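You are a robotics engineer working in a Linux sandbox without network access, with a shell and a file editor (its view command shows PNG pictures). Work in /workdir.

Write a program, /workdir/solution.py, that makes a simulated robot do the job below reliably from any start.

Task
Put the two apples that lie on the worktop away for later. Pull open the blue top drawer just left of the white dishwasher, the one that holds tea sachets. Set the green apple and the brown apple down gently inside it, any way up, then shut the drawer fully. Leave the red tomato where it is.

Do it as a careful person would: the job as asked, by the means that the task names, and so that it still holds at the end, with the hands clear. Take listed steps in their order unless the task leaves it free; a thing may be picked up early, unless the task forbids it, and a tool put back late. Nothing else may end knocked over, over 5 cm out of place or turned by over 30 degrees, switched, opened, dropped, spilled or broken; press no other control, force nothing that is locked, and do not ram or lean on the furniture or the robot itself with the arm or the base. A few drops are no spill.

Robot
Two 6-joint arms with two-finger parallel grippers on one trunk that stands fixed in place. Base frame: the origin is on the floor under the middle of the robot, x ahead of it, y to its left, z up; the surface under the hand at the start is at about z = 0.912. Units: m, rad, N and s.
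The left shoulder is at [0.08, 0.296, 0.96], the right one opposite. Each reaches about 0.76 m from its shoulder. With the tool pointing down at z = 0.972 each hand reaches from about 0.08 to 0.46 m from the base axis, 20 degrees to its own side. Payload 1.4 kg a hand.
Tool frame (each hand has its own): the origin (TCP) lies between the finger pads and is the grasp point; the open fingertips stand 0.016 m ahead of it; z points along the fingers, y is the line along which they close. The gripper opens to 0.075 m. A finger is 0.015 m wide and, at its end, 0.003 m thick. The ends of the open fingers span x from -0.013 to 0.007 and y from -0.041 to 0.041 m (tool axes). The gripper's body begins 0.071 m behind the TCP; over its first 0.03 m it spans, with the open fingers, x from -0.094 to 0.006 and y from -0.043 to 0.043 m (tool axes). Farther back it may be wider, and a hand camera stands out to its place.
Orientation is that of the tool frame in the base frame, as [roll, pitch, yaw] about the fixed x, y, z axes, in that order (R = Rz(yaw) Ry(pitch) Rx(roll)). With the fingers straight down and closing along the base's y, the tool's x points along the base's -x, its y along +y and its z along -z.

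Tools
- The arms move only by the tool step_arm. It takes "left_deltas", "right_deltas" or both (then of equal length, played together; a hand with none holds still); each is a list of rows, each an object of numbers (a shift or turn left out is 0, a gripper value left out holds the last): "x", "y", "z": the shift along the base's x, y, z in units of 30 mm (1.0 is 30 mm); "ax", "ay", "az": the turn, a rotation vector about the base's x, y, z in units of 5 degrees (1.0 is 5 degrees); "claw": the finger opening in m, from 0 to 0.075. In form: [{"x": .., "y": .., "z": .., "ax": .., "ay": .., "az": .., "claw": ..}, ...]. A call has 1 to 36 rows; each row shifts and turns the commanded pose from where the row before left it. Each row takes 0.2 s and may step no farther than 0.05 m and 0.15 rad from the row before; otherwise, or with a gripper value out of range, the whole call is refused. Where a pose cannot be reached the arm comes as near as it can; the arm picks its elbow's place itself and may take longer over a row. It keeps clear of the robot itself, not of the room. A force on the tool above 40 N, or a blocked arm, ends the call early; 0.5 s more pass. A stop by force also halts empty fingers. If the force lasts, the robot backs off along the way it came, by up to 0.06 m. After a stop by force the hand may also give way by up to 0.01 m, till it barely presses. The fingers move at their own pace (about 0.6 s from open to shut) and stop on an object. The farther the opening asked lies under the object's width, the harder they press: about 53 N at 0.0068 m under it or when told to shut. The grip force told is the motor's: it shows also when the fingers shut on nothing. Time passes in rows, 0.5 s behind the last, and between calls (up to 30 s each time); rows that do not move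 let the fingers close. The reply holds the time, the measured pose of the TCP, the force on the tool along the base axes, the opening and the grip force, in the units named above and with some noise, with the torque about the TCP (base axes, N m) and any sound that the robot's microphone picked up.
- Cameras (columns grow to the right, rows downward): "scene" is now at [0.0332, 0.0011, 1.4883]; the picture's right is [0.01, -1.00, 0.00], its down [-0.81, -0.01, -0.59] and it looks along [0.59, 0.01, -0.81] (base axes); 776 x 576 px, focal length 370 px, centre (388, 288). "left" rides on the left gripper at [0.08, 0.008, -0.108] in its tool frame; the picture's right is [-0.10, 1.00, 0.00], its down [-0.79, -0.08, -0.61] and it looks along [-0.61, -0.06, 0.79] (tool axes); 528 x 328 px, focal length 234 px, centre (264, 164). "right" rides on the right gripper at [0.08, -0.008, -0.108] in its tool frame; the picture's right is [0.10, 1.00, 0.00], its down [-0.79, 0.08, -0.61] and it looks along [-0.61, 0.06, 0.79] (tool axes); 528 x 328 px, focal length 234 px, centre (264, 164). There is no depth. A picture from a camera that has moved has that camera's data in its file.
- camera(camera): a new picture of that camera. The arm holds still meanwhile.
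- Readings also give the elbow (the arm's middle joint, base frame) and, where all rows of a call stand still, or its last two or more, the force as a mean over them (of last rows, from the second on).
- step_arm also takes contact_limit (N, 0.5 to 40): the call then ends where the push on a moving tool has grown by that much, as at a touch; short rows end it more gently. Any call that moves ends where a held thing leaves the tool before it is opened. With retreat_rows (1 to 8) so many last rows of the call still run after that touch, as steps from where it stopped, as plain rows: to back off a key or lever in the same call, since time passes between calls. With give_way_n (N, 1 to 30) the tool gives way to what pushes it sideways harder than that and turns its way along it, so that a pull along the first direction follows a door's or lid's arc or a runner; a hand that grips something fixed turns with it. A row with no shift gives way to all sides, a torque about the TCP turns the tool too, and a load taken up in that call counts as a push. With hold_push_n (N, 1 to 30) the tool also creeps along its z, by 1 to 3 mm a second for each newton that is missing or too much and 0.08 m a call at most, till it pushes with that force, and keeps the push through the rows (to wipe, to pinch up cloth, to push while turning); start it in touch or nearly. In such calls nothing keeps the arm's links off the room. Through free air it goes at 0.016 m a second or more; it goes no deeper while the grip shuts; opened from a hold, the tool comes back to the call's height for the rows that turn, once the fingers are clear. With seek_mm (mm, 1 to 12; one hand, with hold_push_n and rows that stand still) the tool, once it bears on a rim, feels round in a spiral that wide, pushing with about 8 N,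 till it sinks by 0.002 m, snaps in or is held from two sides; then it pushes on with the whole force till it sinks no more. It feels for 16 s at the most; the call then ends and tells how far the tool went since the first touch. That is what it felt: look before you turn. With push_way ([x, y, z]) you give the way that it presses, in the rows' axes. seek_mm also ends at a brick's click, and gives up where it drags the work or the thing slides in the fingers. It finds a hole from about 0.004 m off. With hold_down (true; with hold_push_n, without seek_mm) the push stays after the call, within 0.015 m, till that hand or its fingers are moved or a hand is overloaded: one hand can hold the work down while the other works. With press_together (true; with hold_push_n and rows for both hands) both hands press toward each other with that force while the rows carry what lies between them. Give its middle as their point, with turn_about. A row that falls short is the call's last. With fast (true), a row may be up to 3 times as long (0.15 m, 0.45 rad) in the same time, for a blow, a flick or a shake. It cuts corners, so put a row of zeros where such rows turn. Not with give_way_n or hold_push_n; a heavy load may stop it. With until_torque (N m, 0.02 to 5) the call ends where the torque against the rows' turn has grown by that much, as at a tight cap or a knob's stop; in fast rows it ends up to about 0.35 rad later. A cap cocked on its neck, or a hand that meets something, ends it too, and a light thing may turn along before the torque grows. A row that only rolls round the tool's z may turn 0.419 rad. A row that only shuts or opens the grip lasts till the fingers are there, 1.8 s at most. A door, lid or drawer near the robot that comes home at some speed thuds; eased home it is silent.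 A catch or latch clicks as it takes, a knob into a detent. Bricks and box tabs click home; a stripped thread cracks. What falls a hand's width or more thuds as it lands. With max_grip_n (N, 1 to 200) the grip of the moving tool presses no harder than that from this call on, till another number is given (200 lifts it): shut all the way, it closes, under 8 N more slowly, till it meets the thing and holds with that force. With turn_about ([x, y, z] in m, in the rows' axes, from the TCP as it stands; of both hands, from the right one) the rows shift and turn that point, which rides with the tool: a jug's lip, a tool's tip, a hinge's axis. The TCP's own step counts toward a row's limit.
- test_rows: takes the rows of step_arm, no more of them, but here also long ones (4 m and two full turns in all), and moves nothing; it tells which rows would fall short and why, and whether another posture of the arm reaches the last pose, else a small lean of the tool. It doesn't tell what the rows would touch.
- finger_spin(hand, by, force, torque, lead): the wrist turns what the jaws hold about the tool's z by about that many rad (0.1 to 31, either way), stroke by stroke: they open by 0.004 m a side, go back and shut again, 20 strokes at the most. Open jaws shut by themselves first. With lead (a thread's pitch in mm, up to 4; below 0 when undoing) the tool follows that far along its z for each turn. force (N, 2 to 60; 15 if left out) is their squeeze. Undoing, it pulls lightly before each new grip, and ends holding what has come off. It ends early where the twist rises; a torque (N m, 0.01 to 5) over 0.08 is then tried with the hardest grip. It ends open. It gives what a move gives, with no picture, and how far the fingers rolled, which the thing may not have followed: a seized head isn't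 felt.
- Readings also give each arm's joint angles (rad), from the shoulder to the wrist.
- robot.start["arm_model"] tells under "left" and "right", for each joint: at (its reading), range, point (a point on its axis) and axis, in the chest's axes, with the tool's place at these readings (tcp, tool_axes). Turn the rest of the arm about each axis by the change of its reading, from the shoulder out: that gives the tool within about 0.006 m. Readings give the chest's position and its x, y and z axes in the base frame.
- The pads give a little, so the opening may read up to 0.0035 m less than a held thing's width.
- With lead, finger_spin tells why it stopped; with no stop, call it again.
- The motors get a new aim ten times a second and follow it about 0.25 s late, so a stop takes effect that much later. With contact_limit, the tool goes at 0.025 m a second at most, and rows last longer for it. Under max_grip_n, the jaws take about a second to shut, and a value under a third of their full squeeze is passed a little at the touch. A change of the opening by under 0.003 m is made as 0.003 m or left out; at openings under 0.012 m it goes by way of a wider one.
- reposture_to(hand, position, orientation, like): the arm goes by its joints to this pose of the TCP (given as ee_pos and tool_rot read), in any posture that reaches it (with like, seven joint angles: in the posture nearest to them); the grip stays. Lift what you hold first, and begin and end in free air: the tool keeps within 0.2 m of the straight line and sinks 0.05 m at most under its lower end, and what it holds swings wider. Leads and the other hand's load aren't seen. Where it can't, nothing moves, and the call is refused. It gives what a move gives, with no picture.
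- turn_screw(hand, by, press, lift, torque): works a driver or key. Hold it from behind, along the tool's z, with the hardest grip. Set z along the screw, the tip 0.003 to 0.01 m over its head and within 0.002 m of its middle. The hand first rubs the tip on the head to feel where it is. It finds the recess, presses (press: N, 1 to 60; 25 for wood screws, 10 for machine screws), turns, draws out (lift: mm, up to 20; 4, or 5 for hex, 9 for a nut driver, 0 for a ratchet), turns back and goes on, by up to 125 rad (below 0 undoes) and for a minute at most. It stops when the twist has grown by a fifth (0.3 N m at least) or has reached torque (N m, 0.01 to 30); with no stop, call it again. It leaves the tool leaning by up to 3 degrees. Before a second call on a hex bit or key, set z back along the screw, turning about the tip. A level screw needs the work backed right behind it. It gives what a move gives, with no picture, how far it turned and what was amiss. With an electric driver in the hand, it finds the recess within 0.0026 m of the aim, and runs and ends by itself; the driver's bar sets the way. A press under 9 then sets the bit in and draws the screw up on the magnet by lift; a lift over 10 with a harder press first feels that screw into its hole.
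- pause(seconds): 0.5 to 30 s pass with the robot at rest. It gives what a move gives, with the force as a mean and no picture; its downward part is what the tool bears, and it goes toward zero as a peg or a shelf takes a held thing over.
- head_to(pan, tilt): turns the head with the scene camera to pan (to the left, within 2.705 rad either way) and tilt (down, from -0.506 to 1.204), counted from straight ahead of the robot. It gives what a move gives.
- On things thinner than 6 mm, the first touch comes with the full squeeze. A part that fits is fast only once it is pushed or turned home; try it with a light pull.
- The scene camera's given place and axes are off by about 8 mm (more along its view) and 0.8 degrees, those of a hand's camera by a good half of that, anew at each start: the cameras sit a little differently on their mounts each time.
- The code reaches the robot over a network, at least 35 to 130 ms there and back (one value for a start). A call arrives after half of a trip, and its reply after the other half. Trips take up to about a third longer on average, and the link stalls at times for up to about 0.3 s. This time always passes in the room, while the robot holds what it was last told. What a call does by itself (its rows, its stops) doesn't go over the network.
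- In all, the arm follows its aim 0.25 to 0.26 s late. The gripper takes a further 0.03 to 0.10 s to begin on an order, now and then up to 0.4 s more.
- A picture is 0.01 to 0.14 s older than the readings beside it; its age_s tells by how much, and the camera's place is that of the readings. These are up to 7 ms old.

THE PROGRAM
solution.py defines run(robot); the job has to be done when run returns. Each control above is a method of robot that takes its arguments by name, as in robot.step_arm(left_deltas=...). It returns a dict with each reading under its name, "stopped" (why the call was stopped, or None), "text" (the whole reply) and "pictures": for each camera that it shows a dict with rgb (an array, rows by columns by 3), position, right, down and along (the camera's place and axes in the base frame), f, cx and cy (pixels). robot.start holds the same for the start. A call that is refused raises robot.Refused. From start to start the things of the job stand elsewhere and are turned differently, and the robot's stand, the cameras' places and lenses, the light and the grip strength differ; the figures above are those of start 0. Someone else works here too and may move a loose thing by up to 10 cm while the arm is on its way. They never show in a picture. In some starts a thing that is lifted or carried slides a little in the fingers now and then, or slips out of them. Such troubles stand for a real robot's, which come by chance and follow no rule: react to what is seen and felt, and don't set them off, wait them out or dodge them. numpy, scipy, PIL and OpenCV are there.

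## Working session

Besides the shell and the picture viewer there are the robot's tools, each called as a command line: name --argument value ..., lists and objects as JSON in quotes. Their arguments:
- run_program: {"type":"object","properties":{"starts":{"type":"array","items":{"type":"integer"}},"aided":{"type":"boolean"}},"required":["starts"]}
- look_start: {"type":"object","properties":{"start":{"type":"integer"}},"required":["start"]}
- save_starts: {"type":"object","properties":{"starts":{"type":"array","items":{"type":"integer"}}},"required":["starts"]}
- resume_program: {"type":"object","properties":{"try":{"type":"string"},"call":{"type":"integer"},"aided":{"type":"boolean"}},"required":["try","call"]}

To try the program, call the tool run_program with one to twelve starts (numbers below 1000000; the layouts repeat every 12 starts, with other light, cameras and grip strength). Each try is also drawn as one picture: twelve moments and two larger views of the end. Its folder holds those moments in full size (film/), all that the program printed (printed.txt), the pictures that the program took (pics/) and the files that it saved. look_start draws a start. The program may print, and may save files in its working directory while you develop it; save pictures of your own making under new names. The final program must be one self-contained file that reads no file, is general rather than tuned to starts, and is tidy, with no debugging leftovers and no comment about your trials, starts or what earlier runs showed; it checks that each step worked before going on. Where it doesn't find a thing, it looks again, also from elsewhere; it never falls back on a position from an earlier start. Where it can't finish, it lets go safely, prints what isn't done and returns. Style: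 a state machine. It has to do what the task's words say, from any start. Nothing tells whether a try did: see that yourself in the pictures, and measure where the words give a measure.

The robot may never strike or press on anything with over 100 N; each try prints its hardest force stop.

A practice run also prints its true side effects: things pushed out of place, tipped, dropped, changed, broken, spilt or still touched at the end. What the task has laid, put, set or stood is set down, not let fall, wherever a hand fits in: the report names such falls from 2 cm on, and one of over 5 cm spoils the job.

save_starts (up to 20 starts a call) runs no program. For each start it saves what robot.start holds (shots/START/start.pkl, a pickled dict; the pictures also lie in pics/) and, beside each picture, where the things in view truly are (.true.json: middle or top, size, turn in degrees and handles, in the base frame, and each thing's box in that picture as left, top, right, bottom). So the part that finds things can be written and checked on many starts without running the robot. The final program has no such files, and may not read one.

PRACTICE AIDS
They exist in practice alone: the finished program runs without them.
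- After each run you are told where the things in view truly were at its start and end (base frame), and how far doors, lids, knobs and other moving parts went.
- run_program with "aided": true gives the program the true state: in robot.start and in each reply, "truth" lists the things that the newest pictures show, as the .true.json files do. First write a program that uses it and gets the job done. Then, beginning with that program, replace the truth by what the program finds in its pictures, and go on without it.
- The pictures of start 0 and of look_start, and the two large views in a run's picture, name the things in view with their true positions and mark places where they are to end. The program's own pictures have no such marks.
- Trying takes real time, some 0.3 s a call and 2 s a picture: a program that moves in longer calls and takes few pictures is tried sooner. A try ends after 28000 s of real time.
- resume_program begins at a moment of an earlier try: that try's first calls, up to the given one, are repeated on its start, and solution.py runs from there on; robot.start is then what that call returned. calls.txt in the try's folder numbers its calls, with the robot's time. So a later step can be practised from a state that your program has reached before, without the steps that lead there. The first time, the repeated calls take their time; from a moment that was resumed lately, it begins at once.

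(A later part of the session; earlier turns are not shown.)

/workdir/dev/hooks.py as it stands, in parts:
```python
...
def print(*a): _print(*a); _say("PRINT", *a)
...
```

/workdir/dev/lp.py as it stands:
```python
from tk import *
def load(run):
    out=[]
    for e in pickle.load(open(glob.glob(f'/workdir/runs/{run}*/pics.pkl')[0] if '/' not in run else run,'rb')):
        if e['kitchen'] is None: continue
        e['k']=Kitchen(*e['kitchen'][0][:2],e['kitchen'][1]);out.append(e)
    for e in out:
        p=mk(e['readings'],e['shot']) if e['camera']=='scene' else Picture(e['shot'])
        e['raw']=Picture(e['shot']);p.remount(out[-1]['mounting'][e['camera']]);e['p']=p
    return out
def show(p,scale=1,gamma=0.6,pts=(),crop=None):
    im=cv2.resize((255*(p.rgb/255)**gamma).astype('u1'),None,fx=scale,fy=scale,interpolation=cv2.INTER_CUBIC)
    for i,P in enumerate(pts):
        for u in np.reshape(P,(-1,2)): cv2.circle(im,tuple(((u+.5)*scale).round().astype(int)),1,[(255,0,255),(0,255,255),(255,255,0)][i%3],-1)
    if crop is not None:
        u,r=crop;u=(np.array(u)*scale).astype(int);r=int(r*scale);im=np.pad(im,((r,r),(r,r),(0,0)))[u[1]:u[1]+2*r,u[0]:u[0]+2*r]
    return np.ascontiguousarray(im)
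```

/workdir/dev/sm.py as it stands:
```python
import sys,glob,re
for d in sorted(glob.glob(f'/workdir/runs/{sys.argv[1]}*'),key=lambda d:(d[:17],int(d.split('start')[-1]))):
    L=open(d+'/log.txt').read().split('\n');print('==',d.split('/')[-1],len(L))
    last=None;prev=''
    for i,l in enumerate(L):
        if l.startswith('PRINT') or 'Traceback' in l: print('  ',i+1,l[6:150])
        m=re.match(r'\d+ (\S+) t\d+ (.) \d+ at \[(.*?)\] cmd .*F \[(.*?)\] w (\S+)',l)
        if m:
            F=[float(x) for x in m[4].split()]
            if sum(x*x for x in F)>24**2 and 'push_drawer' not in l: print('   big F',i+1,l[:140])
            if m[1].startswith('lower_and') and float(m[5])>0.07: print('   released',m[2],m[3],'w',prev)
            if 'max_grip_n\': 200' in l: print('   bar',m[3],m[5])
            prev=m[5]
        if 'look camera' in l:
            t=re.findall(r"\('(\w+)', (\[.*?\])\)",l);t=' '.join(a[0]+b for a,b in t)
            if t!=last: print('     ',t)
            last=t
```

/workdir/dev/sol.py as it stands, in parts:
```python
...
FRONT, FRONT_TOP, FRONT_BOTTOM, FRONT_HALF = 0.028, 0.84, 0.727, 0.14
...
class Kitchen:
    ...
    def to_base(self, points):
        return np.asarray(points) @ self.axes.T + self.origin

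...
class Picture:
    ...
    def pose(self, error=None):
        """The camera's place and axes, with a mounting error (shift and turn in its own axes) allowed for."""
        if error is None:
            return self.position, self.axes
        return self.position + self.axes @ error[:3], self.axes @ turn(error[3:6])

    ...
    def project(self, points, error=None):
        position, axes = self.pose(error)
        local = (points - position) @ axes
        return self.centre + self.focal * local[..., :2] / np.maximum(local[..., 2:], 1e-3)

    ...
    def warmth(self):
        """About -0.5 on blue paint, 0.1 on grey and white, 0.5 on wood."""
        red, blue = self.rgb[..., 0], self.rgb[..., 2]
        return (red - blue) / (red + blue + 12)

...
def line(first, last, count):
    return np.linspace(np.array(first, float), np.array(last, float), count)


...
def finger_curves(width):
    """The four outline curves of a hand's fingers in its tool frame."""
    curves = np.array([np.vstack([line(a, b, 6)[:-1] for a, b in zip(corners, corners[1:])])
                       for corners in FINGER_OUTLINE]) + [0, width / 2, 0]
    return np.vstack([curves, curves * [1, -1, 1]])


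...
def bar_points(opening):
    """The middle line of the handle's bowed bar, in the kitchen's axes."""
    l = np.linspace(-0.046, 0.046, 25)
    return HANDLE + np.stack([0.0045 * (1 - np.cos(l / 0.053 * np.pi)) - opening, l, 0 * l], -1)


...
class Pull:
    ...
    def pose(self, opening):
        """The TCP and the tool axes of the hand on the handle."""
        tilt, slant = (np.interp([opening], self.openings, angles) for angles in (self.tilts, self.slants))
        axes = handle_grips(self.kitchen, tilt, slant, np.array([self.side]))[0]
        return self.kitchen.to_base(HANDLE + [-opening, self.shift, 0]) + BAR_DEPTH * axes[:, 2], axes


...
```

run_program --starts '[1,3,4,7,8,9]' --aided true

```text
start 1: the program ran to its end; ended at 105 s after 76 calls; force stops 0; side effects: none; picture: runs/012_start1/film.png
truly, at the start (base frame, m): toaster drawer middle [0.776, -0.145, 0.771], slid to 0.0 (shut 0.0, open 0.34); greening apple middle [0.457, -0.482, 0.94], turned -49.0 degrees; russet apple middle [0.294, -0.554, 0.94], turned 50.0 degrees; dishwasher start button middle [0.194, -0.448, 0.806], slid to -0.0 (shut 0.0, open 0.002); dishwasher cancel button middle [0.24, -0.402, 0.806], slid to -0.0 (shut 0.0, open 0.002); dishwasher quick button middle [0.296, -0.346, 0.806], slid to -0.0 (shut 0.0, open 0.002); plum tomato middle [0.408, -0.648, 0.932], turned -134.0 degrees; dishwasher normal button middle [0.325, -0.317, 0.806], slid to -0.0 (shut 0.0, open 0.002); dishwasher heavy button middle [0.353, -0.289, 0.806], slid to -0.0 (shut 0.0, open 0.002); disposer switch middle [0.038, -0.626, 0.791], turned to -24.0 degrees (shut -24.0, open 24.0)
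truly, at the end (base frame, m): toaster drawer middle [0.776, -0.145, 0.771], slid to -0.0 (shut 0.0, open 0.34); greening apple middle [0.457, -0.482, 0.94], turned -49.0 degrees; russet apple middle [0.294, -0.554, 0.94], turned 50.0 degrees; dishwasher start button middle [0.194, -0.448, 0.806], slid to -0.0 (shut 0.0, open 0.002); pull-out pantry middle [0.485, 0.562, 0.806], slid to -0.0 (shut 0.0, open 0.5); plum tomato middle [0.408, -0.648, 0.932], turned -134.0 degrees
truly, parts that move: toaster drawer slides from 0 (shut) to 340 (open) mm: 0 at the start, 0 to 0 on the way, -0 at the end; dishwasher start button slides from 0 (shut) to 2 (open) mm: -0 at the start, -0 to -0 on the way, -0 at the end; dishwasher cancel button slides from 0 (shut) to 2 (open) mm: -0 at the start, -0 to -0 on the way, -0 at the end; dishwasher quick button slides from 0 (shut) to 2 (open) mm: -0 at the start, -0 to -0 on the way, -0 at the end; dishwasher normal button slides from 0 (shut) to 2 (open) mm: -0 at the start, -0 to -0 on the way, -0 at the end; dishwasher heavy button slides from 0 (shut) to 2 (open) mm: -0 at the start, -0 to -0 on the way, -0 at the end; disposer switch turns from -24 (shut) to 24 (open) degrees: -24 at the start, -24 to -24 on the way, -24 at the end; small pull-out board slides from 0 (shut) to 300 (open) mm: 0 at the start, 0 to 0 on the way, 0 at the end
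take_handle: the fingers missed the handle
take_handle: the fingers missed the handle
take_handle: the fingers missed the handle
take_handle: the fingers missed the handle
take_handle: the fingers missed the handle
not done: the green apple is not in the drawer; the brown apple is not in the drawer

start 3: the program ran to its end; ended at 174 s after 124 calls; force stops 0; side effects: none; picture: runs/012_start3/film.png
truly, at the start (base frame, m): toaster drawer middle [0.776, -0.145, 0.771], slid to 0.0 (shut 0.0, open 0.34); greening apple middle [0.441, -0.28, 0.94], turned -117.0 degrees; russet apple middle [0.429, -0.411, 0.94], turned 81.0 degrees; dishwasher start button middle [0.194, -0.448, 0.806], slid to -0.0 (shut 0.0, open 0.002); dishwasher cancel button middle [0.24, -0.402, 0.806], slid to -0.0 (shut 0.0, open 0.002); dishwasher quick button middle [0.296, -0.346, 0.806], slid to -0.0 (shut 0.0, open 0.002); dishwasher normal button middle [0.325, -0.317, 0.806], slid to -0.0 (shut 0.0, open 0.002); dishwasher heavy button middle [0.353, -0.289, 0.806], slid to -0.0 (shut 0.0, open 0.002); disposer switch middle [0.038, -0.626, 0.791], turned to -24.0 degrees (shut -24.0, open 24.0); plum tomato middle [0.577, -0.55, 0.932], turned -134.0 degrees
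truly, at the end (base frame, m): toaster drawer middle [0.776, -0.145, 0.771], slid to -0.0 (shut 0.0, open 0.34)
truly, parts that move: toaster drawer slides from 0 (shut) to 340 (open) mm: 0 at the start, 0 to 299.4 on the way, -0 at the end; dishwasher start button slides from 0 (shut) to 2 (open) mm: -0 at the start, -0 to -0 on the way, -0 at the end; dishwasher cancel button slides from 0 (shut) to 2 (open) mm: -0 at the start, -0 to -0 on the way, -0 at the end; dishwasher quick button slides from 0 (shut) to 2 (open) mm: -0 at the start, -0 to -0 on the way, -0 at the end; dishwasher normal button slides from 0 (shut) to 2 (open) mm: -0 at the start, -0 to -0 on the way, -0 at the end; dishwasher heavy button slides from 0 (shut) to 2 (open) mm: -0 at the start, -0 to -0 on the way, -0 at the end; disposer switch turns from -24 (shut) to 24 (open) degrees: -24 at the start, -24 to -24 on the way, -24 at the end; small pull-out board slides from 0 (shut) to 300 (open) mm: 0 at the start, 0 to 0 on the way, 0 at the end
done: both apples are in the shut drawer

start 4: the program ran to its end; ended at 182 s after 118 calls; force stops 1, the hardest at 57 N; side effects: none; picture: runs/012_start4/film.png
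truly, at the start (base frame, m): toaster drawer middle [0.811, -0.109, 0.771], slid to 0.0 (shut 0.0, open 0.34); greening apple middle [0.421, -0.318, 0.94], turned 143.0 degrees; russet apple middle [0.297, -0.461, 0.94], turned 59.0 degrees; dishwasher start button middle [0.229, -0.413, 0.806], slid to -0.0 (shut 0.0, open 0.002); dishwasher cancel button middle [0.275, -0.367, 0.806], slid to -0.0 (shut 0.0, open 0.002); plum tomato middle [0.473, -0.583, 0.932], turned -134.0 degrees; dishwasher quick button middle [0.332, -0.31, 0.806], slid to -0.0 (shut 0.0, open 0.002); dishwasher normal button middle [0.36, -0.282, 0.806], slid to -0.0 (shut 0.0, open 0.002); dishwasher heavy button middle [0.388, -0.254, 0.806], slid to -0.0 (shut 0.0, open 0.002)
truly, at the end (base frame, m): toaster drawer middle [0.811, -0.109, 0.771], slid to 0.0003 (shut 0.0, open 0.34); plum tomato middle [0.473, -0.583, 0.932], turned -134.0 degrees; dishwasher heavy button middle [0.388, -0.254, 0.806], slid to -0.0 (shut 0.0, open 0.002); dishwasher start button middle [0.229, -0.413, 0.806], slid to -0.0 (shut 0.0, open 0.002); dishwasher cancel button middle [0.275, -0.367, 0.806], slid to -0.0 (shut 0.0, open 0.002)
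truly, parts that move: toaster drawer slides from 0 (shut) to 340 (open) mm: 0 at the start, 0 to 293.4 on the way, 0.3 at the end; dishwasher start button slides from 0 (shut) to 2 (open) mm: -0 at the start, -0 to -0 on the way, -0 at the end; dishwasher cancel button slides from 0 (shut) to 2 (open) mm: -0 at the start, -0 to -0 on the way, -0 at the end; dishwasher quick button slides from 0 (shut) to 2 (open) mm: -0 at the start, -0 to -0 on the way, -0 at the end; dishwasher normal button slides from 0 (shut) to 2 (open) mm: -0 at the start, -0 to -0 on the way, -0 at the end; dishwasher heavy button slides from 0 (shut) to 2 (open) mm: -0 at the start, -0 to -0 on the way, -0 at the end; small pull-out board slides from 0 (shut) to 300 (open) mm: 0 at the start, 0 to 0 on the way, 0 at the end; microwave stop key slides from 0 (shut) to 2 (open) mm: -0 at the start, -0 to -0 on the way, -0 at the end
pick: the green apple is not where it was
done: both apples are in the shut drawer

start 7: the program ran to its end; ended at 112 s after 73 calls; force stops 5, the hardest at 48 N; side effects: none; picture: runs/012_start7/film.png
truly, at the start (base frame, m): toaster drawer middle [0.811, -0.109, 0.771], slid to 0.0 (shut 0.0, open 0.34); greening apple middle [0.589, -0.235, 0.94], turned 106.0 degrees; russet apple middle [0.414, -0.491, 0.94], turned -72.0 degrees; dishwasher start button middle [0.229, -0.413, 0.806], slid to -0.0 (shut 0.0, open 0.002); dishwasher cancel button middle [0.275, -0.367, 0.806], slid to -0.0 (shut 0.0, open 0.002); dishwasher quick button middle [0.332, -0.31, 0.806], slid to -0.0 (shut 0.0, open 0.002); dishwasher normal button middle [0.36, -0.282, 0.806], slid to -0.0 (shut 0.0, open 0.002); dishwasher heavy button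 middle [0.388, -0.254, 0.806], slid to -0.0 (shut 0.0, open 0.002); plum tomato middle [0.619, -0.521, 0.932], turned -134.0 degrees
truly, at the end (base frame, m): toaster drawer middle [0.811, -0.109, 0.771], slid to -0.0 (shut 0.0, open 0.34); greening apple middle [0.589, -0.235, 0.94], turned 106.0 degrees; russet apple middle [0.414, -0.491, 0.94], turned -72.0 degrees; dishwasher start button middle [0.229, -0.413, 0.806], slid to -0.0 (shut 0.0, open 0.002); dishwasher heavy button middle [0.388, -0.254, 0.806], slid to -0.0 (shut 0.0, open 0.002); dishwasher cancel button middle [0.275, -0.367, 0.806], slid to -0.0 (shut 0.0, open 0.002); plum tomato middle [0.619, -0.521, 0.932], turned -134.0 degrees; dishwasher quick button middle [0.332, -0.31, 0.806], slid to -0.0 (shut 0.0, open 0.002)
truly, parts that move: toaster drawer slides from 0 (shut) to 340 (open) mm: 0 at the start, 0 to 0 on the way, -0 at the end; dishwasher start button slides from 0 (shut) to 2 (open) mm: -0 at the start, -0 to -0 on the way, -0 at the end; dishwasher cancel button slides from 0 (shut) to 2 (open) mm: -0 at the start, -0 to -0 on the way, -0 at the end; dishwasher quick button slides from 0 (shut) to 2 (open) mm: -0 at the start, -0 to -0 on the way, -0 at the end; dishwasher normal button slides from 0 (shut) to 2 (open) mm: -0 at the start, -0 to -0 on the way, -0 at the end; dishwasher heavy button slides from 0 (shut) to 2 (open) mm: -0 at the start, -0 to -0 on the way, -0 at the end; small pull-out board slides from 0 (shut) to 300 (open) mm: 0 at the start, 0 to 0 on the way, 0 at the end; microwave stop key slides from 0 (shut) to 2 (open) mm: -0 at the start, -0 to -0 on the way, -0 at the end
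take_handle: the left arm was stopped: stopped in row 1 (left hand): the force on the tool passed its limit at 47 N (the readings are from after the stop); the commanded pose is now the measured one
take_handle: the left arm was stopped: stopped in row 1 (left hand): the force on the tool passed its limit at 48 N (the readings are from after the stop); the commanded pose is now the measured one
take_handle: the left arm was stopped: stopped in row 1 (left hand): the force on the tool passed its limit at 40 N (the readings are from after the stop); the commanded pose is now the measured one
take_handle: the left arm was stopped: stopped in row 1 (left hand): the force on the tool passed its limit at 40 N (the readings are from after the stop); the commanded pose is now the measured one
take_handle: the left arm was stopped: stopped in row 1 (left hand): the force on the tool passed its limit at 40 N (the readings are from after the stop); the commanded pose is now the measured one
not done: the green apple is not in the drawer; the brown apple is not in the drawer

start 8: the program ran to its end; ended at 172 s after 113 calls; force stops 1, the hardest at 41 N; side effects: none; picture: runs/012_start8/film.png
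truly, at the start (base frame, m): toaster drawer middle [0.811, -0.109, 0.771], slid to 0.0 (shut 0.0, open 0.34); greening apple middle [0.573, -0.354, 0.94], turned 96.0 degrees; russet apple middle [0.28, -0.498, 0.94], turned 48.0 degrees; dishwasher start button middle [0.229, -0.413, 0.806], slid to -0.0 (shut 0.0, open 0.002); dishwasher cancel button middle [0.275, -0.367, 0.806], slid to -0.0 (shut 0.0, open 0.002); plum tomato middle [0.474, -0.582, 0.932], turned -134.0 degrees; dishwasher quick button middle [0.332, -0.31, 0.806], slid to -0.0 (shut 0.0, open 0.002); dishwasher normal button middle [0.36, -0.282, 0.806], slid to -0.0 (shut 0.0, open 0.002); dishwasher heavy button middle [0.388, -0.254, 0.806], slid to -0.0 (shut 0.0, open 0.002)
truly, at the end (base frame, m): toaster drawer middle [0.811, -0.109, 0.771], slid to -0.0 (shut 0.0, open 0.34); plum tomato middle [0.474, -0.582, 0.932], turned -134.0 degrees; dishwasher start button middle [0.229, -0.413, 0.806], slid to -0.0 (shut 0.0, open 0.002); dishwasher cancel button middle [0.275, -0.367, 0.806], slid to -0.0 (shut 0.0, open 0.002)
truly, parts that move: toaster drawer slides from 0 (shut) to 340 (open) mm: 0 at the start, 0 to 298 on the way, -0 at the end; dishwasher start button slides from 0 (shut) to 2 (open) mm: -0 at the start, -0 to -0 on the way, -0 at the end; dishwasher cancel button slides from 0 (shut) to 2 (open) mm: -0 at the start, -0 to -0 on the way, -0 at the end; dishwasher quick button slides from 0 (shut) to 2 (open) mm: -0 at the start, -0 to -0 on the way, -0 at the end; dishwasher normal button slides from 0 (shut) to 2 (open) mm: -0 at the start, -0 to -0 on the way, -0 at the end; dishwasher heavy button slides from 0 (shut) to 2 (open) mm: -0 at the start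, -0 to -0 on the way, -0 at the end; disposer switch turns from -24 (shut) to 24 (open) degrees: -24 at the start, -24 to -24 on the way, -24 at the end; small pull-out board slides from 0 (shut) to 300 (open) mm: 0 at the start, 0 to 0 on the way, 0 at the end
done: both apples are in the shut drawer

start 9: the program ran to its end; ended at 122 s after 85 calls; force stops 5, the hardest at 40 N; side effects: none; picture: runs/012_start9/film.png
truly, at the start (base frame, m): toaster drawer middle [0.811, -0.109, 0.771], slid to 0.0 (shut 0.0, open 0.34); greening apple middle [0.603, -0.23, 0.94], turned 130.0 degrees; russet apple middle [0.406, -0.439, 0.94], turned 7.0 degrees; dishwasher start button middle [0.229, -0.413, 0.806], slid to -0.0 (shut 0.0, open 0.002); dishwasher cancel button middle [0.275, -0.367, 0.806], slid to -0.0 (shut 0.0, open 0.002); dishwasher quick button middle [0.332, -0.31, 0.806], slid to -0.0 (shut 0.0, open 0.002); dishwasher normal button middle [0.36, -0.282, 0.806], slid to -0.0 (shut 0.0, open 0.002); dishwasher heavy button middle [0.388, -0.254, 0.806], slid to -0.0 (shut 0.0, open 0.002); plum tomato middle [0.61, -0.512, 0.932], turned -134.0 degrees
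truly, at the end (base frame, m): toaster drawer middle [0.811, -0.109, 0.771], slid to -0.0 (shut 0.0, open 0.34); greening apple middle [0.603, -0.23, 0.94], turned 130.0 degrees; russet apple middle [0.406, -0.439, 0.94], turned 7.0 degrees; dishwasher start button middle [0.229, -0.413, 0.806], slid to -0.0 (shut 0.0, open 0.002); dishwasher cancel button middle [0.275, -0.367, 0.806], slid to -0.0 (shut 0.0, open 0.002); dishwasher heavy button middle [0.388, -0.254, 0.806], slid to -0.0 (shut 0.0, open 0.002); plum tomato middle [0.61, -0.512, 0.932], turned -134.0 degrees; dishwasher quick button middle [0.332, -0.31, 0.806], slid to -0.0 (shut 0.0, open 0.002)
truly, parts that move: toaster drawer slides from 0 (shut) to 340 (open) mm: 0 at the start, 0 to 0 on the way, -0 at the end; dishwasher start button slides from 0 (shut) to 2 (open) mm: -0 at the start, -0 to -0 on the way, -0 at the end; dishwasher cancel button slides from 0 (shut) to 2 (open) mm: -0 at the start, -0 to -0 on the way, -0 at the end; dishwasher quick button slides from 0 (shut) to 2 (open) mm: -0 at the start, -0 to -0 on the way, -0 at the end; dishwasher normal button slides from 0 (shut) to 2 (open) mm: -0 at the start, -0 to -0 on the way, -0 at the end; dishwasher heavy button slides from 0 (shut) to 2 (open) mm: -0 at the start, -0 to -0 on the way, -0 at the end; disposer switch turns from -24 (shut) to 24 (open) degrees: -24 at the start, -24 to -24 on the way, -24 at the end; small pull-out board slides from 0 (shut) to 300 (open) mm: 0 at the start, 0 to 0 on the way, 0 at the end
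pull_drawer: stopped in row 4 (left hand): the held thing left the tool; the commanded pose is now the measured one
take_handle: the fingers missed the handle
take_handle: the fingers missed the handle
take_handle: the fingers missed the handle
take_handle: the fingers missed the handle
not done: the green apple is not in the drawer; the brown apple is not in the drawer
```

```bash
cd /workdir; for s in 1 7 9; do echo == $s; sed -n 12,36p runs/012_start$s/log.txt | grep -v "hand_mount" | sed 's/\[(.toaste.*//' | cut -c1-165; done; grep -n "stopped in" runs/012_start[48]/log.txt | cut -c1-260
```

```text
== 1
11 take_handle t21 l 1 at [-0.3126 -0.134   1.199 ] cmd [0. 0. 0.] got [-0.2  0.9  0.4] F [ 1. -0.  3.] w 0.0283 0.0   
    route (([-0.6 ,  0.83,  1.65, -0.2 ,  0.48, -1.43]), 0.029) 0.3s
12 travel<take_handle t25 l 17 at [-0.034  -0.0508  0.8248] cmd [ 278.4   88.2 -378.8] got [ 278.6   83.2 -374.2] F [-9. -2.  2.] w 0.0283 0.0   
13 take_handle t26 l 1 at [-0.0345 -0.0441  0.8198] cmd [-0.1  4.9 -4.6] got [-0.4  6.6 -5. ] F [-6. -1.  1.] w 0.0283 0.0   
14 take_handle camera left 
    handle_shift ((2.0816681711721685e-17), ((0.8202289), (0.016), (4.0))) 0.0s
15 take_handle t27 l 2 at [-0.0187 -0.0277  0.802 ] cmd [ 17.7  15.5 -17. ] got [ 15.7  16.4 -17.8] F [-5. -3.  2.] w 0.0283 0.0   
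16 take_handle camera left 
    handle_shift ((0.004000000000000024), ((0.8258435), (0.016), (2.0))) 0.0s
17 take_handle t28 l 1 at [-0.0157 -0.025   0.7961] cmd [ 3.2  3.1 -6.1] got [ 3.   2.8 -5.9] F [-5. -2.  2.] w 0.0283 0.0   
18 take_handle t30 l 6 at [-0.0078 -0.0074  0.771 ] cmd [ 17.4  17.2 -17.4] got [  7.9  17.6 -25.1] F [-13.  -4.   4.] w 0.0281 0.1   
19 take_handle t31 l 1 at [ 0.0018 -0.0054  0.7819] cmd [0. 0. 0.] got [ 9.6  2.  10.9] F [-5. -2.  3.] w 0.0 41.0 {'max_grip_n': 200}  
PRINT take_handle: the fingers missed the handle
20 recover t32 l 1 at [-0.0072 -0.0043  0.7727] cmd [0. 0. 0.] got [-9.   1.1 -9.2] F [-9. -3.  4.] w 0.0278 0.1   
21 recover t34 l 6 at [-0.0188 -0.0362  0.8041] cmd [-19.8 -29.8  38.3] got [-11.6 -31.9  31.4] F [ 7.  2. -2.] w 0.0281 0.1   
    route (([-0.4,  0. ,  2.2,  0. ,  0. ,  0. ]), 0.011) 0.1s
22 travel<park<look t37 l 12 at [-0.2141 -0.0297  0.9615] cmd [-199.4    4.1  147.2] got [-195.4    6.5  157.4] F [5. 1. 0.] w 0.0281 0.1   
23 look camera scene 
    drawer_gap ((-4.336808689942018e-18), (0.9772601)) 0.1s
    fruit_on_worktop {'green apple': ([ 0.223 , -0.4662,  0.944 ]), 'brown apple': ([ 0.1619, -0.6318,  0.9439]), 'tomato': ([ 0.302, -0.614,  0.933])} 0.4s
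24 take_handle t38 l 1 at [-0.2142 -0.0296  0.9614] cmd [0. 0. 0.] got [-0.1  0.1 -0.1] F [4. 0. 0.] w 0.0281 0.0   
    route (([-0.6 ,  0.83,  1.67, -0.21,  0.48, -1.43]), 0.027) 0.1s
25 travel<take_handle t42 l 12 at [-0.0404 -0.0465  0.8212] cmd [ 177.2  -16.2 -144.1] got [ 173.8  -16.9 -140.2] F [-8. -0.  3.] w 0.0281 0.0   
== 7
11 take_handle t19 l 1 at [-0.2963 -0.116   1.0914] cmd [0. 0. 0.] got [-0.1  0.4  0.1] F [-0. -1. -2.] w 0.0284 0.0   
    route (([-0.65,  1.01,  1.53, -0.32,  0.51,  1.67]), 0.016) 0.5s
12 travel<take_handle t24 l 18 at [-0.0371 -0.0434  0.8252] cmd [ 259.3   70.2 -274.3] got [ 259.2   72.6 -266.2] F [-2.  1.  2.] w 0.0284 0.1   
13 take_handle t25 l 1 at [-0.0365 -0.0469  0.8157] cmd [ 0.1 -2.4 -8.1] got [ 0.6 -3.5 -9.5] F [-5. -0.  2.] w 0.0284 0.1   
14 take_handle camera left 
    handle_shift ((0.015000000000000034), ((0.7251761), (-0.016), (-10.0))) 0.0s
15 take_handle t26 l 3 at [-0.0084 -0.0326  0.8175] cmd [28.  18.3 -2.9] got [28.1 14.3  1.8] F [-14.  -2.   4.] w 0.0281 0.0   
16 take_handle t27 l 1 at [-0.0083 -0.0319  0.8177] cmd [-0.1  4.  -4.7] got [0.1 0.7 0.2] F [-19.  -5.   8.] w 0.0281 0.1   
17 take_handle t28 l 1 at [-0.0082 -0.0314  0.8173] cmd [-0.3  3.3 -4.9] got [ 0.1  0.5 -0.4] F [-24.  -6.  11.] w 0.0277 0.1   
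18 take_handle t29 l 1 at [-0.0081 -0.0313  0.8167] cmd [-0.3  2.8 -4.5] got [ 0.1  0.1 -0.6] F [-26.  -7.  14.] w 0.0274 0.1   
19 take_handle camera left 
    handle_shift ((-0.004999999999999984), ((0.80071664), (-0.016), (-8.0))) 0.0s
20 take_handle t31 l 1 at [-0.0103 -0.031   0.8169] cmd [  0.7   6.7 -11.5] got [-2.3  0.3  0.2] F [-2. -1.  2.] w 0.0284 0.0  stopped in row 1 (left hand): the forc
PRINT take_handle: the left arm was stopped: stopped in row 1 (left hand): the force on the tool passed its limit at 47 N (the readings are from after the stop); the
21 recover t31 l 1 at [-0.0089 -0.0312  0.819 ] cmd [0. 0. 0.] got [ 1.5 -0.2  2.1] F [-2. -1.  3.] w 0.0284 0.1   
22 recover t33 l 5 at [-0.0412 -0.057   0.8303] cmd [-32.2 -28.2  25.3] got [-32.4 -25.7  11.3] F [ 6.  2. -2.] w 0.0284 0.1   
    route (([-0.4,  0. ,  2.2,  0. ,  0. ,  0. ]), 0.019) 0.2s
23 travel<park<look t38 l 17 at [-0.2113 -0.0841  0.9626] cmd [-175.7  -26.9  121. ] got [-170.   -27.1  132.3] F [4. 0. 0.] w 0.0284 0.1   
24 look camera scene 
    drawer_gap ((-4.336808689942018e-18), (0.9823678)) 0.1s
    fruit_on_worktop {'green apple': ([ 0.1457, -0.2478,  0.9439]), 'brown apple': ([ 0.2009, -0.5499,  0.9439]), 'tomato': ([ 0.362, -0.428,  0.933])} 0.4s
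25 take_handle t39 l 1 at [-0.2113 -0.084   0.9625] cmd [0. 0. 0.] got [-0.1  0.1 -0.1] F [ 4.  0. -1.] w 0.0284 0.1   
    route (([-0.65,  1.01,  1.49, -0.28,  0.51,  1.67]), 0.011) 0.2s
== 9
11 take_handle t19 l 1 at [-0.2958 -0.1142  1.0926] cmd [0. 0. 0.] got [0.4 0.6 1.8] F [-1.  0. -2.] w 0.0285 0.0   
    route (([-0.65,  1.01,  1.53, -0.32,  0.51,  1.67]), 0.016) 0.5s
12 travel<take_handle t23 l 18 at [-0.0398 -0.0441  0.8248] cmd [ 258.8   68.4 -275.5] got [ 256.    70.1 -267.8] F [-9. -2.  3.] w 0.0285 0.1   
13 take_handle t24 l 1 at [-0.0346 -0.0473  0.8162] cmd [ 2.8 -1.7 -7.7] got [ 5.2 -3.1 -8.6] F [-7. -0.  1.] w 0.0285 0.1   
14 take_handle camera left 
    handle_shift ((0.009000000000000029), ((0.7146996), (-0.016), (-6.000000000000001))) 0.0s
15 take_handle t26 l 3 at [-0.0107 -0.031   0.8119] cmd [22.2 18.6 -8. ] got [23.9 16.2 -4.3] F [-7. -1.  2.] w 0.0285 0.0   
16 take_handle t26 l 1 at [-0.012  -0.0286  0.8084] cmd [-1.7  2.4 -3.7] got [-1.3  2.4 -3.5] F [-6. -2.  2.] w 0.0285 0.0   
17 take_handle camera left 
    handle_shift ((-0.002999999999999982), ((0.8894599), (-0.016), (-4.0))) 0.0s
18 take_handle t28 l 1 at [-0.0119 -0.024   0.7997] cmd [ 2.   4.  -6.2] got [ 0.1  4.6 -8.7] F [-8. -2.  3.] w 0.0285 0.1   
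19 take_handle t28 l 1 at [-0.0093 -0.0243  0.803 ] cmd [ 1.9 -0.6  2.5] got [ 2.5 -0.3  3.3] F [-8. -1.  2.] w 0.0285 0.1   
20 take_handle t30 l 7 at [-0.011  -0.0233  0.8028] cmd [ 18.8  17.2 -15.8] got [-1.7  1.  -0.2] F [ 1. -0. -0.] w 0.0285 0.1  stopped in row 5 (left hand): the forc
21 take_handle t31 l 1 at [-0.0096 -0.0233  0.805 ] cmd [0. 0. 0.] got [ 1.4 -0.   2.2] F [-0. -1.  2.] w 0.0066 51.8 {'max_grip_n': 200}  
22 slide<pull_drawer t32 l 5 at [-0.0416 -0.0265  0.7879] cmd [-50.   0.   0.] got [-32.   -3.2 -17.1] F [ 1. -1. -1.] w 0.0 36.2  stopped in row 4 (left hand): the 
PRINT pull_drawer: stopped in row 4 (left hand): the held thing left the tool; the commanded pose is now the measured one
23 let_go_of_handle<recover t33 l 1 at [-0.0412 -0.0267  0.7885] cmd [0. 0. 0.] got [ 0.4 -0.1  0.6] F [ 2. -0.  0.] w 0.0281 0.1   
24 let_go_of_handle<recover t35 l 6 at [-0.062  -0.047   0.8071] cmd [-19.6 -22.3  27. ] got [-20.8 -20.3  18.6] F [ 6.  1. -3.] w 0.0281 0.0   
25 let_go_of_handle<recover t36 l 2 at [-0.062  -0.049   0.8134] cmd [ 1.2 -1.9  8.4] got [-0.  -2.   6.3] F [ 2.  1. -2.] w 0.0281 0.0   
    route (([-0.4,  0. ,  2.2,  0.4,  0. ,  0. ]), 0.02) 0.1s
26 travel<park<look t40 l 17 at [-0.2879 -0.1145  0.9112] cmd [-231.2  -65.1   86.2] got [-225.9  -65.6   97.8] F [ 2. -0. -1.] w 0.0281 0.0   
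27 look camera scene 
    drawer_gap ((-4.336808689942018e-18), (0.9843073)) 0.0s
runs/012_start4/log.txt:170:114 let_go_of_handle<push_drawer t174 l 1 at [-0.0062 -0.0103  0.7747] cmd [0. 0. 0.] got [-5.8 -2.  -3.3] F [-8. -2.  3.] w 0.028 0.0  stopped in row 1 (left hand): the force on the tool passed its limit at 57 N (the readings are f
runs/012_start8/log.txt:26:20 take_handle t30 l 7 at [-0.0036 -0.0132  0.7853] cmd [ 18.8  17.2 -15.8] got [11.7 11.1 -9.8] F [-2. -0.  2.] w 0.0283 0.1  stopped in row 7 (left hand): the force on the tool passed its limit at 41 N (the readings are from after 
```

```bash
cd /workdir/dev; cat > v.py <<'E'
from lp import *
ims=[]
for run,ns in (('012_start7',(14,19)),('012_start1',(14,16)),('012_start3',(14,16,17))):
  for e in load(run):
    if e['n'] in ns and e['camera']=='left':
        k=e['k'];p=e['p'];tcp,ax=pose(e['readings'],'left');print(run,e['n'],e['offset']@k.axes,e['mounting']['left'])
        fr=np.vstack([line((FRONT,-FRONT_HALF,FRONT_TOP),(FRONT,FRONT_HALF,FRONT_TOP),60),line((FRONT,-FRONT_HALF,FRONT_BOTTOM),(FRONT,FRONT_HALF,FRONT_BOTTOM),60),line((FRONT,-FRONT_HALF,FRONT_BOTTOM),(FRONT,-FRONT_HALF,FRONT_TOP),30),line((FRONT,FRONT_HALF,FRONT_BOTTOM),(FRONT,FRONT_HALF,FRONT_TOP),30)])
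        ims.append(show(p,1.7,0.5,pts=[p.project(k.to_base(bar_points(0))+e['offset']),p.project(tcp+finger_curves(0.028)@ax.T),p.project(k.to_base(fr)+e['offset'])]))
H=np.vstack([np.hstack(ims[i:i+2]) for i in (0,2,4)]);cv2.imwrite('m1.png',H[...,::-1])
E
python3 v.py
```

```text
012_start7 14 [0. 0. 0.] [0. 0. 0. 0. 0. 0.]
012_start7 19 [0.0096 0.     0.0115] [-0.0014 -0.0004  0.0082  0.0004 -0.0004 -0.0013]
012_start1 14 [0. 0. 0.] [0. 0. 0. 0. 0. 0.]
012_start1 16 [-0. -0. -0.] [ 0.0006  0.0014  0.0045 -0.0001  0.0004 -0.0005]
012_start3 14 [0. 0. 0.] [0. 0. 0. 0. 0. 0.]
012_start3 17 [ 0.0007 -0.      0.0007] [-0.0004 -0.0013 -0.0045  0.0022 -0.0011  0.0002]
```

View /workdir/dev/m1.png

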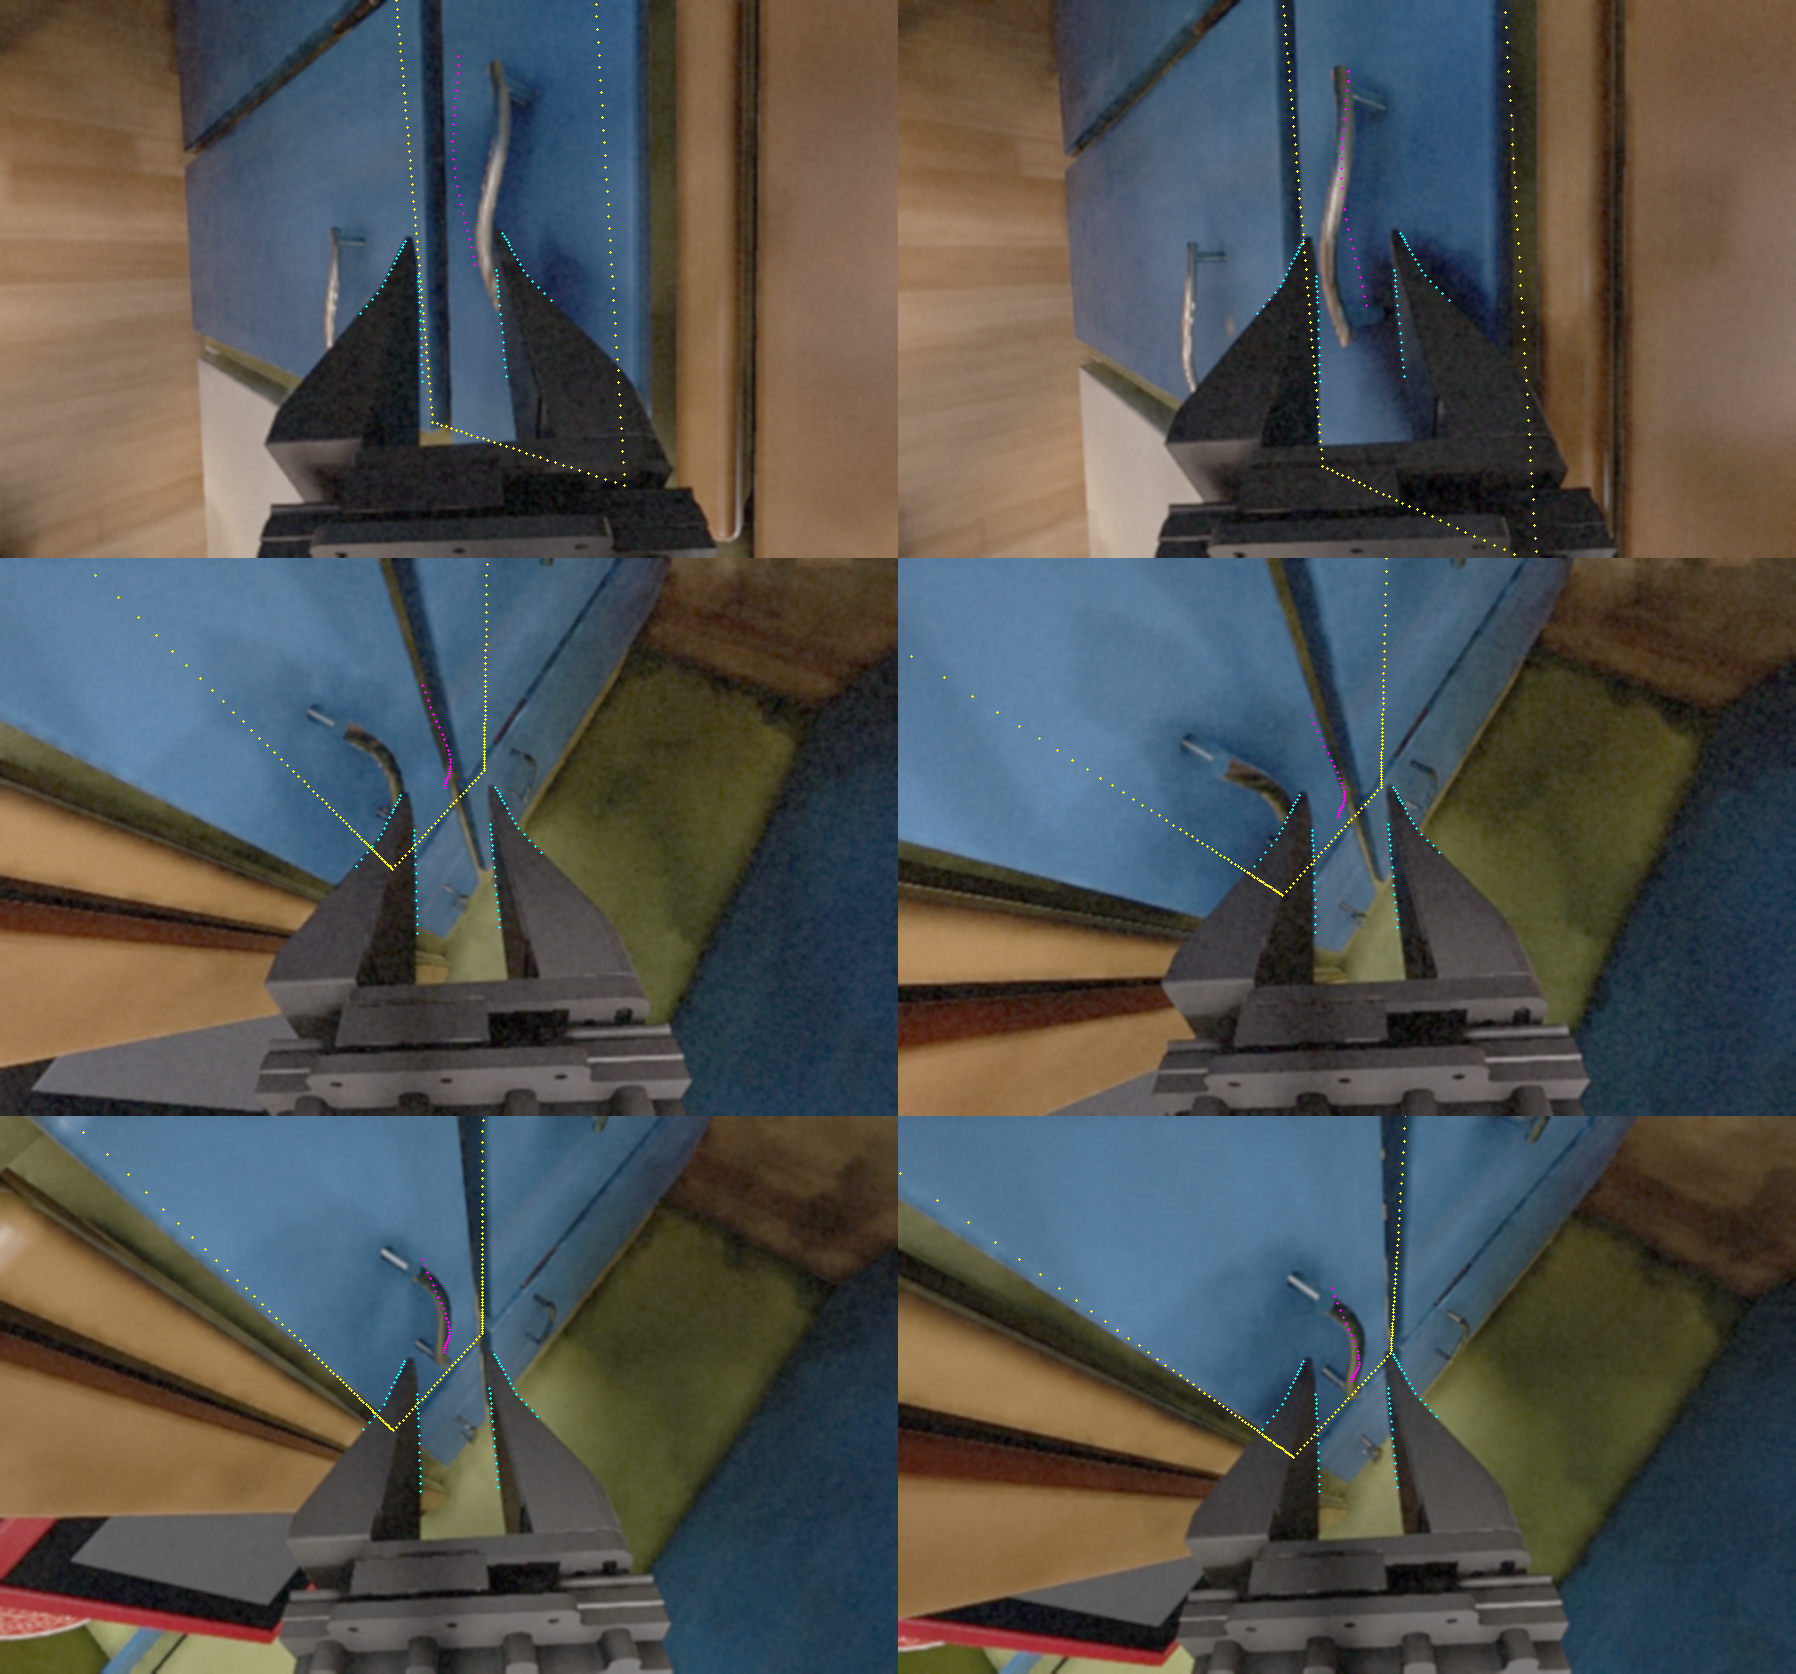

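```bash
cd /workdir/dev; python3 sm.py 012 | grep -v "missed\|stopped\|big F" | cut -c1-120; cat > e.py <<'E'
import re,glob,sys,numpy as np
np.set_printoptions(precision=0,suppress=True)
for d in sorted(sum([glob.glob(f'/workdir/runs/{a}*') for a in sys.argv[1:]],[])):
    L=open(d+'/log.txt').read().split('\n');o=[]
    for i,l in enumerate(L):
        if re.match(r'\d+ pick camera',l) and 'apple_near ((' in L[i+2]:
            T=[eval(b) for a,b in re.findall(r"\('(green|russe)\w', (\[.*?\])\)",l)]
            s=np.array(eval(re.search(r'\[.*?\]',L[i+2])[0]))
            if T: e=min((s-np.array(t)-[0,0,0.004] for t in T),key=np.linalg.norm);o.append(l.split()[3][0]+str(e*1000))
    print(d[-10:],*o)
E
python3 e.py 008 009 012
```

```text
== 012_start1 124
      t[0.212, 0.0, 0.771] g[0.224, -0.464, 0.94] r[0.159, -0.63, 0.94]
   bar  0.0018 -0.0054  0.7819 0.0
   bar  0.0014 -0.0057  0.7812 0.0
   bar  0.0016 -0.0051  0.779  0.0
   bar  0.0028 -0.0062  0.7814 0.0
   bar  0.0014 -0.0053  0.7784 0.0
   123 not done: the green apple is not in the drawer; the brown apple is not in the drawer
== 012_start3 175
      t[0.211, 0.001, 0.771] g[0.07, -0.331, 0.94] r[0.154, -0.433, 0.94]
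   bar  0.004  -0.0065  0.7846 0.0071
      t[-0.089, 0.001, 0.771] g[0.07, -0.331, 0.94] r[0.154, -0.433, 0.94]
   released r -0.072  -0.0352  0.7787 w 0.0629
      t[-0.089, 0.001, 0.771] g[-0.071, -0.035, 0.779] r[0.154, -0.433, 0.94]
   released r -0.1714 -0.0402  0.7753 w 0.0619
      t[-0.089, 0.001, 0.771] g[-0.07, -0.036, 0.779] r[-0.168, -0.042, 0.779]
      t[0.211, 0.001, 0.771] r[0.131, -0.043, 0.779]
   174 done: both apples are in the shut drawer
== 012_start4 180
      t[0.211, 0.001, 0.771] g[0.083, -0.423, 0.94] r[0.096, -0.612, 0.94]
   bar -0.001  -0.0077  0.78   0.0132
      t[-0.081, 0.001, 0.771] g[0.083, -0.423, 0.94] r[0.096, -0.612, 0.94]
   47 pick: the green apple is not where it was
      t[-0.081, 0.001, 0.771] g[0.144, -0.348, 0.94] r[0.096, -0.612, 0.94]
   released r -0.0652 -0.0361  0.776  w 0.0624
      t[-0.081, 0.001, 0.771] g[-0.065, -0.038, 0.779] r[0.096, -0.612, 0.94]
   released r -0.1661 -0.0374  0.7776 w 0.0622
      t[-0.081, 0.001, 0.771] g[-0.065, -0.038, 0.779] r[-0.162, -0.041, 0.779]
      t[0.211, 0.001, 0.771] r[0.131, -0.042, 0.779]
   179 done: both apples are in the shut drawer
== 012_start7 117
      t[0.213, -0.002, 0.771] g[0.144, -0.247, 0.94] r[0.201, -0.552, 0.94]
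   116 not done: the green apple is not in the drawer; the brown apple is not in the drawer
== 012_start8 164
      t[0.211, 0.0, 0.771] g[0.215, -0.341, 0.94] r[0.109, -0.65, 0.94]
   bar -0.0025 -0.0135  0.7863 0.0105
      t[-0.086, 0.001, 0.771] g[0.215, -0.341, 0.94] r[0.109, -0.65, 0.94]
   released r -0.0706 -0.0377  0.7805 w 0.0636
      t[-0.086, 0.001, 0.771] g[-0.07, -0.041, 0.779] r[0.109, -0.65, 0.94]
   released r -0.1698 -0.041   0.782  w 0.0624
      t[-0.086, 0.002, 0.771] g[-0.07, -0.04, 0.779] r[-0.166, -0.046, 0.779]
      t[0.211, 0.0, 0.771] r[0.133, -0.047, 0.779]
   163 done: both apples are in the shut drawer
== 012_start9 133
      t[0.213, -0.001, 0.771] g[0.151, -0.233, 0.94] r[0.159, -0.521, 0.94]
   bar -0.0096 -0.0233  0.805  0.0066
   bar -0.0106 -0.0344  0.8055 0.0
   bar -0.0098 -0.0337  0.8064 0.0
   bar -0.0096 -0.0336  0.8066 0.0
   bar -0.0078 -0.0337  0.8109 0.0
   132 not done: the green apple is not in the drawer; the brown apple is not in the drawer
008_start0
09_start11 r[ 2. -1. 14.] r[ 2. -1. 12.] r[ 1. -0. 10.] r[1. 1. 9.] r[ 1. -2.  7.] r[ 6. -6.  2.]
009_start2 r[ 2.  1. -3.] r[ 5. -1. -2.] r[ 8.  1. -4.] l[2. 0. 7.] l[2. 3. 7.] l[4. 3. 6.] r[ 7.  1. -7.] r[ 8.  0. -6.] r[ 6. -1. -4.] l[ 4. -1.  8.] l[10. -0.  8.] l[10. -0.  9.]
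009_start5 l[ 7. -6. -5.] l[ 4. -6. -2.] l[ 4. -6. -2.] l[ 7. -7.  2.] l[ 5. -6.  2.] l[ 2. -6.  3.]
009_start6 r[  6.  -3. -11.] r[  5.  -2. -10.] r[ 4. -1. -8.] r[ 5. -2. -9.] r[  7.  -3. -11.] r[ 2.  2. -5.] r[ 3.  2. -5.]
012_start1
012_start3 r[-0.  3. -4.] r[ 0.  2. -3.] r[ 1.  2. -4.] r[ 6.  1. -5.] r[ 5. -1. -3.] r[ 6. -1. -4.]
012_start4 r[ 4.  2. -3.] r[ 6.  0. -4.] r[ 6.  0. -5.] r[ 6. -3. -4.] r[ 5. -3. -4.] r[ 6. -4. -7.]
012_start7
012_start8 r[3. 1. 6.] r[ 4. -2.  4.] r[ 2. -2.  2.] r[ 3. -5.  2.] r[ 2. -6.  2.] r[ 1. -7.  1.]
012_start9
```

```bash
cd /workdir/dev; cat > hp.py <<'E'
from lp import *
def handle_pics(pats=('008','009','012')):
    out=[]
    for pat in pats:
        for d in sorted(glob.glob(f'/workdir/runs/{pat}*/pics.pkl')):
            for e in load(d):
                if 'take_handle' in e['tag']: e['run']=d.split('/')[3];out.append(e)
    return out
if __name__=='__main__':
    H=handle_pics();print([(e['run'],e['n'],round(e['opening'],2)) for e in H])
    pickle.dump(H,open('hp.pkl','wb'))
    seen=set();ims=[]
    for e in H:
        key=(e['run'],e['opening']>0.05)
        if key in seen: continue
        seen.add(key);p=e['p'];w=p.warmth();B=np.clip((w-np.percentile(w,12)-0.1)/0.3,0,1)
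        ims.append(np.hstack([show(p,0.8,0.5),cv2.cvtColor(cv2.resize((B*255).astype('u1'),None,fx=0.8,fy=0.8),cv2.COLOR_GRAY2RGB)]))
    ims+=[0*ims[0]]*(len(ims)%2)
    cv2.imwrite('m1.png',np.vstack([np.hstack(ims[i:i+2]) for i in range(0,len(ims),2)])[...,::-1])
E
python3 hp.py
```

```text
[('008_start0', 13, 0.0), ('008_start0', 16, 0.0), ('009_start11', 15, np.float64(-0.0)), ('009_start11', 17, np.float64(-0.0)), ('009_start2', 14, np.float64(-0.0)), ('009_start2', 17, np.float64(-0.0)), ('009_start2', 30, np.float64(-0.0)), ('009_start2', 33, np.float64(-0.0)), ('009_start2', 46, np.float64(-0.0)), ('009_start2', 49, np.float64(-0.0)), ('009_start2', 212, np.float64(0.3)), ('009_start5', 14, np.float64(-0.0)), ('009_start5', 16, np.float64(-0.0)), ('009_start5', 106, np.float64(0.21)), ('009_start6', 14, np.float64(-0.0)), ('009_start6', 17, np.float64(-0.0)), ('012_start1', 14, np.float64(-0.0)), ('012_start1', 16, np.float64(-0.0)), ('012_start1', 27, np.float64(-0.0)), ('012_start1', 29, np.float64(-0.0)), ('012_start1', 41, np.float64(-0.0)), ('012_start1', 43, np.float64(-0.0)), ('012_start1', 54, np.float64(-0.0)), ('012_start1', 56, np.float64(-0.0)), ('012_start1', 67, np.float64(-0.0)), ('012_start1', 69, np.float64(-0.0)), ('012_start3', 14, np.float64(-0.0)), ('012_start3', 17, np.float64(-0.0)), ('012_start4', 14, np.float64(-0.0)), ('012_start4', 17, np.float64(-0.0)), ('012_start7', 14, np.float64(-0.0)), ('012_start7', 19, np.float64(-0.0)), ('012_start7', 28, np.float64(-0.0)), ('012_start7', 31, np.float64(-0.0)), ('012_start7', 41, np.float64(-0.0)), ('012_start7', 53, np.float64(-0.0)), ('012_start7', 65, np.float64(-0.0)), ('012_start7', 67, np.float64(-0.0)), ('012_start8', 14, np.float64(-0.0)), ('012_start8', 17, np.float64(-0.0)), ('012_start9',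 14, np.float64(-0.0)), ('012_start9', 17, np.float64(-0.0)), ('012_start9', 31, np.float64(-0.0)), ('012_start9', 33, np.float64(-0.0)), ('012_start9', 44, np.float64(-0.0)), ('012_start9', 47, np.float64(-0.0)), ('012_start9', 59, np.float64(-0.0)), ('012_start9', 62, np.float64(-0.0)), ('012_start9', 74, np.float64(-0.0)), ('012_start9', 77, np.float64(-0.0))]
```

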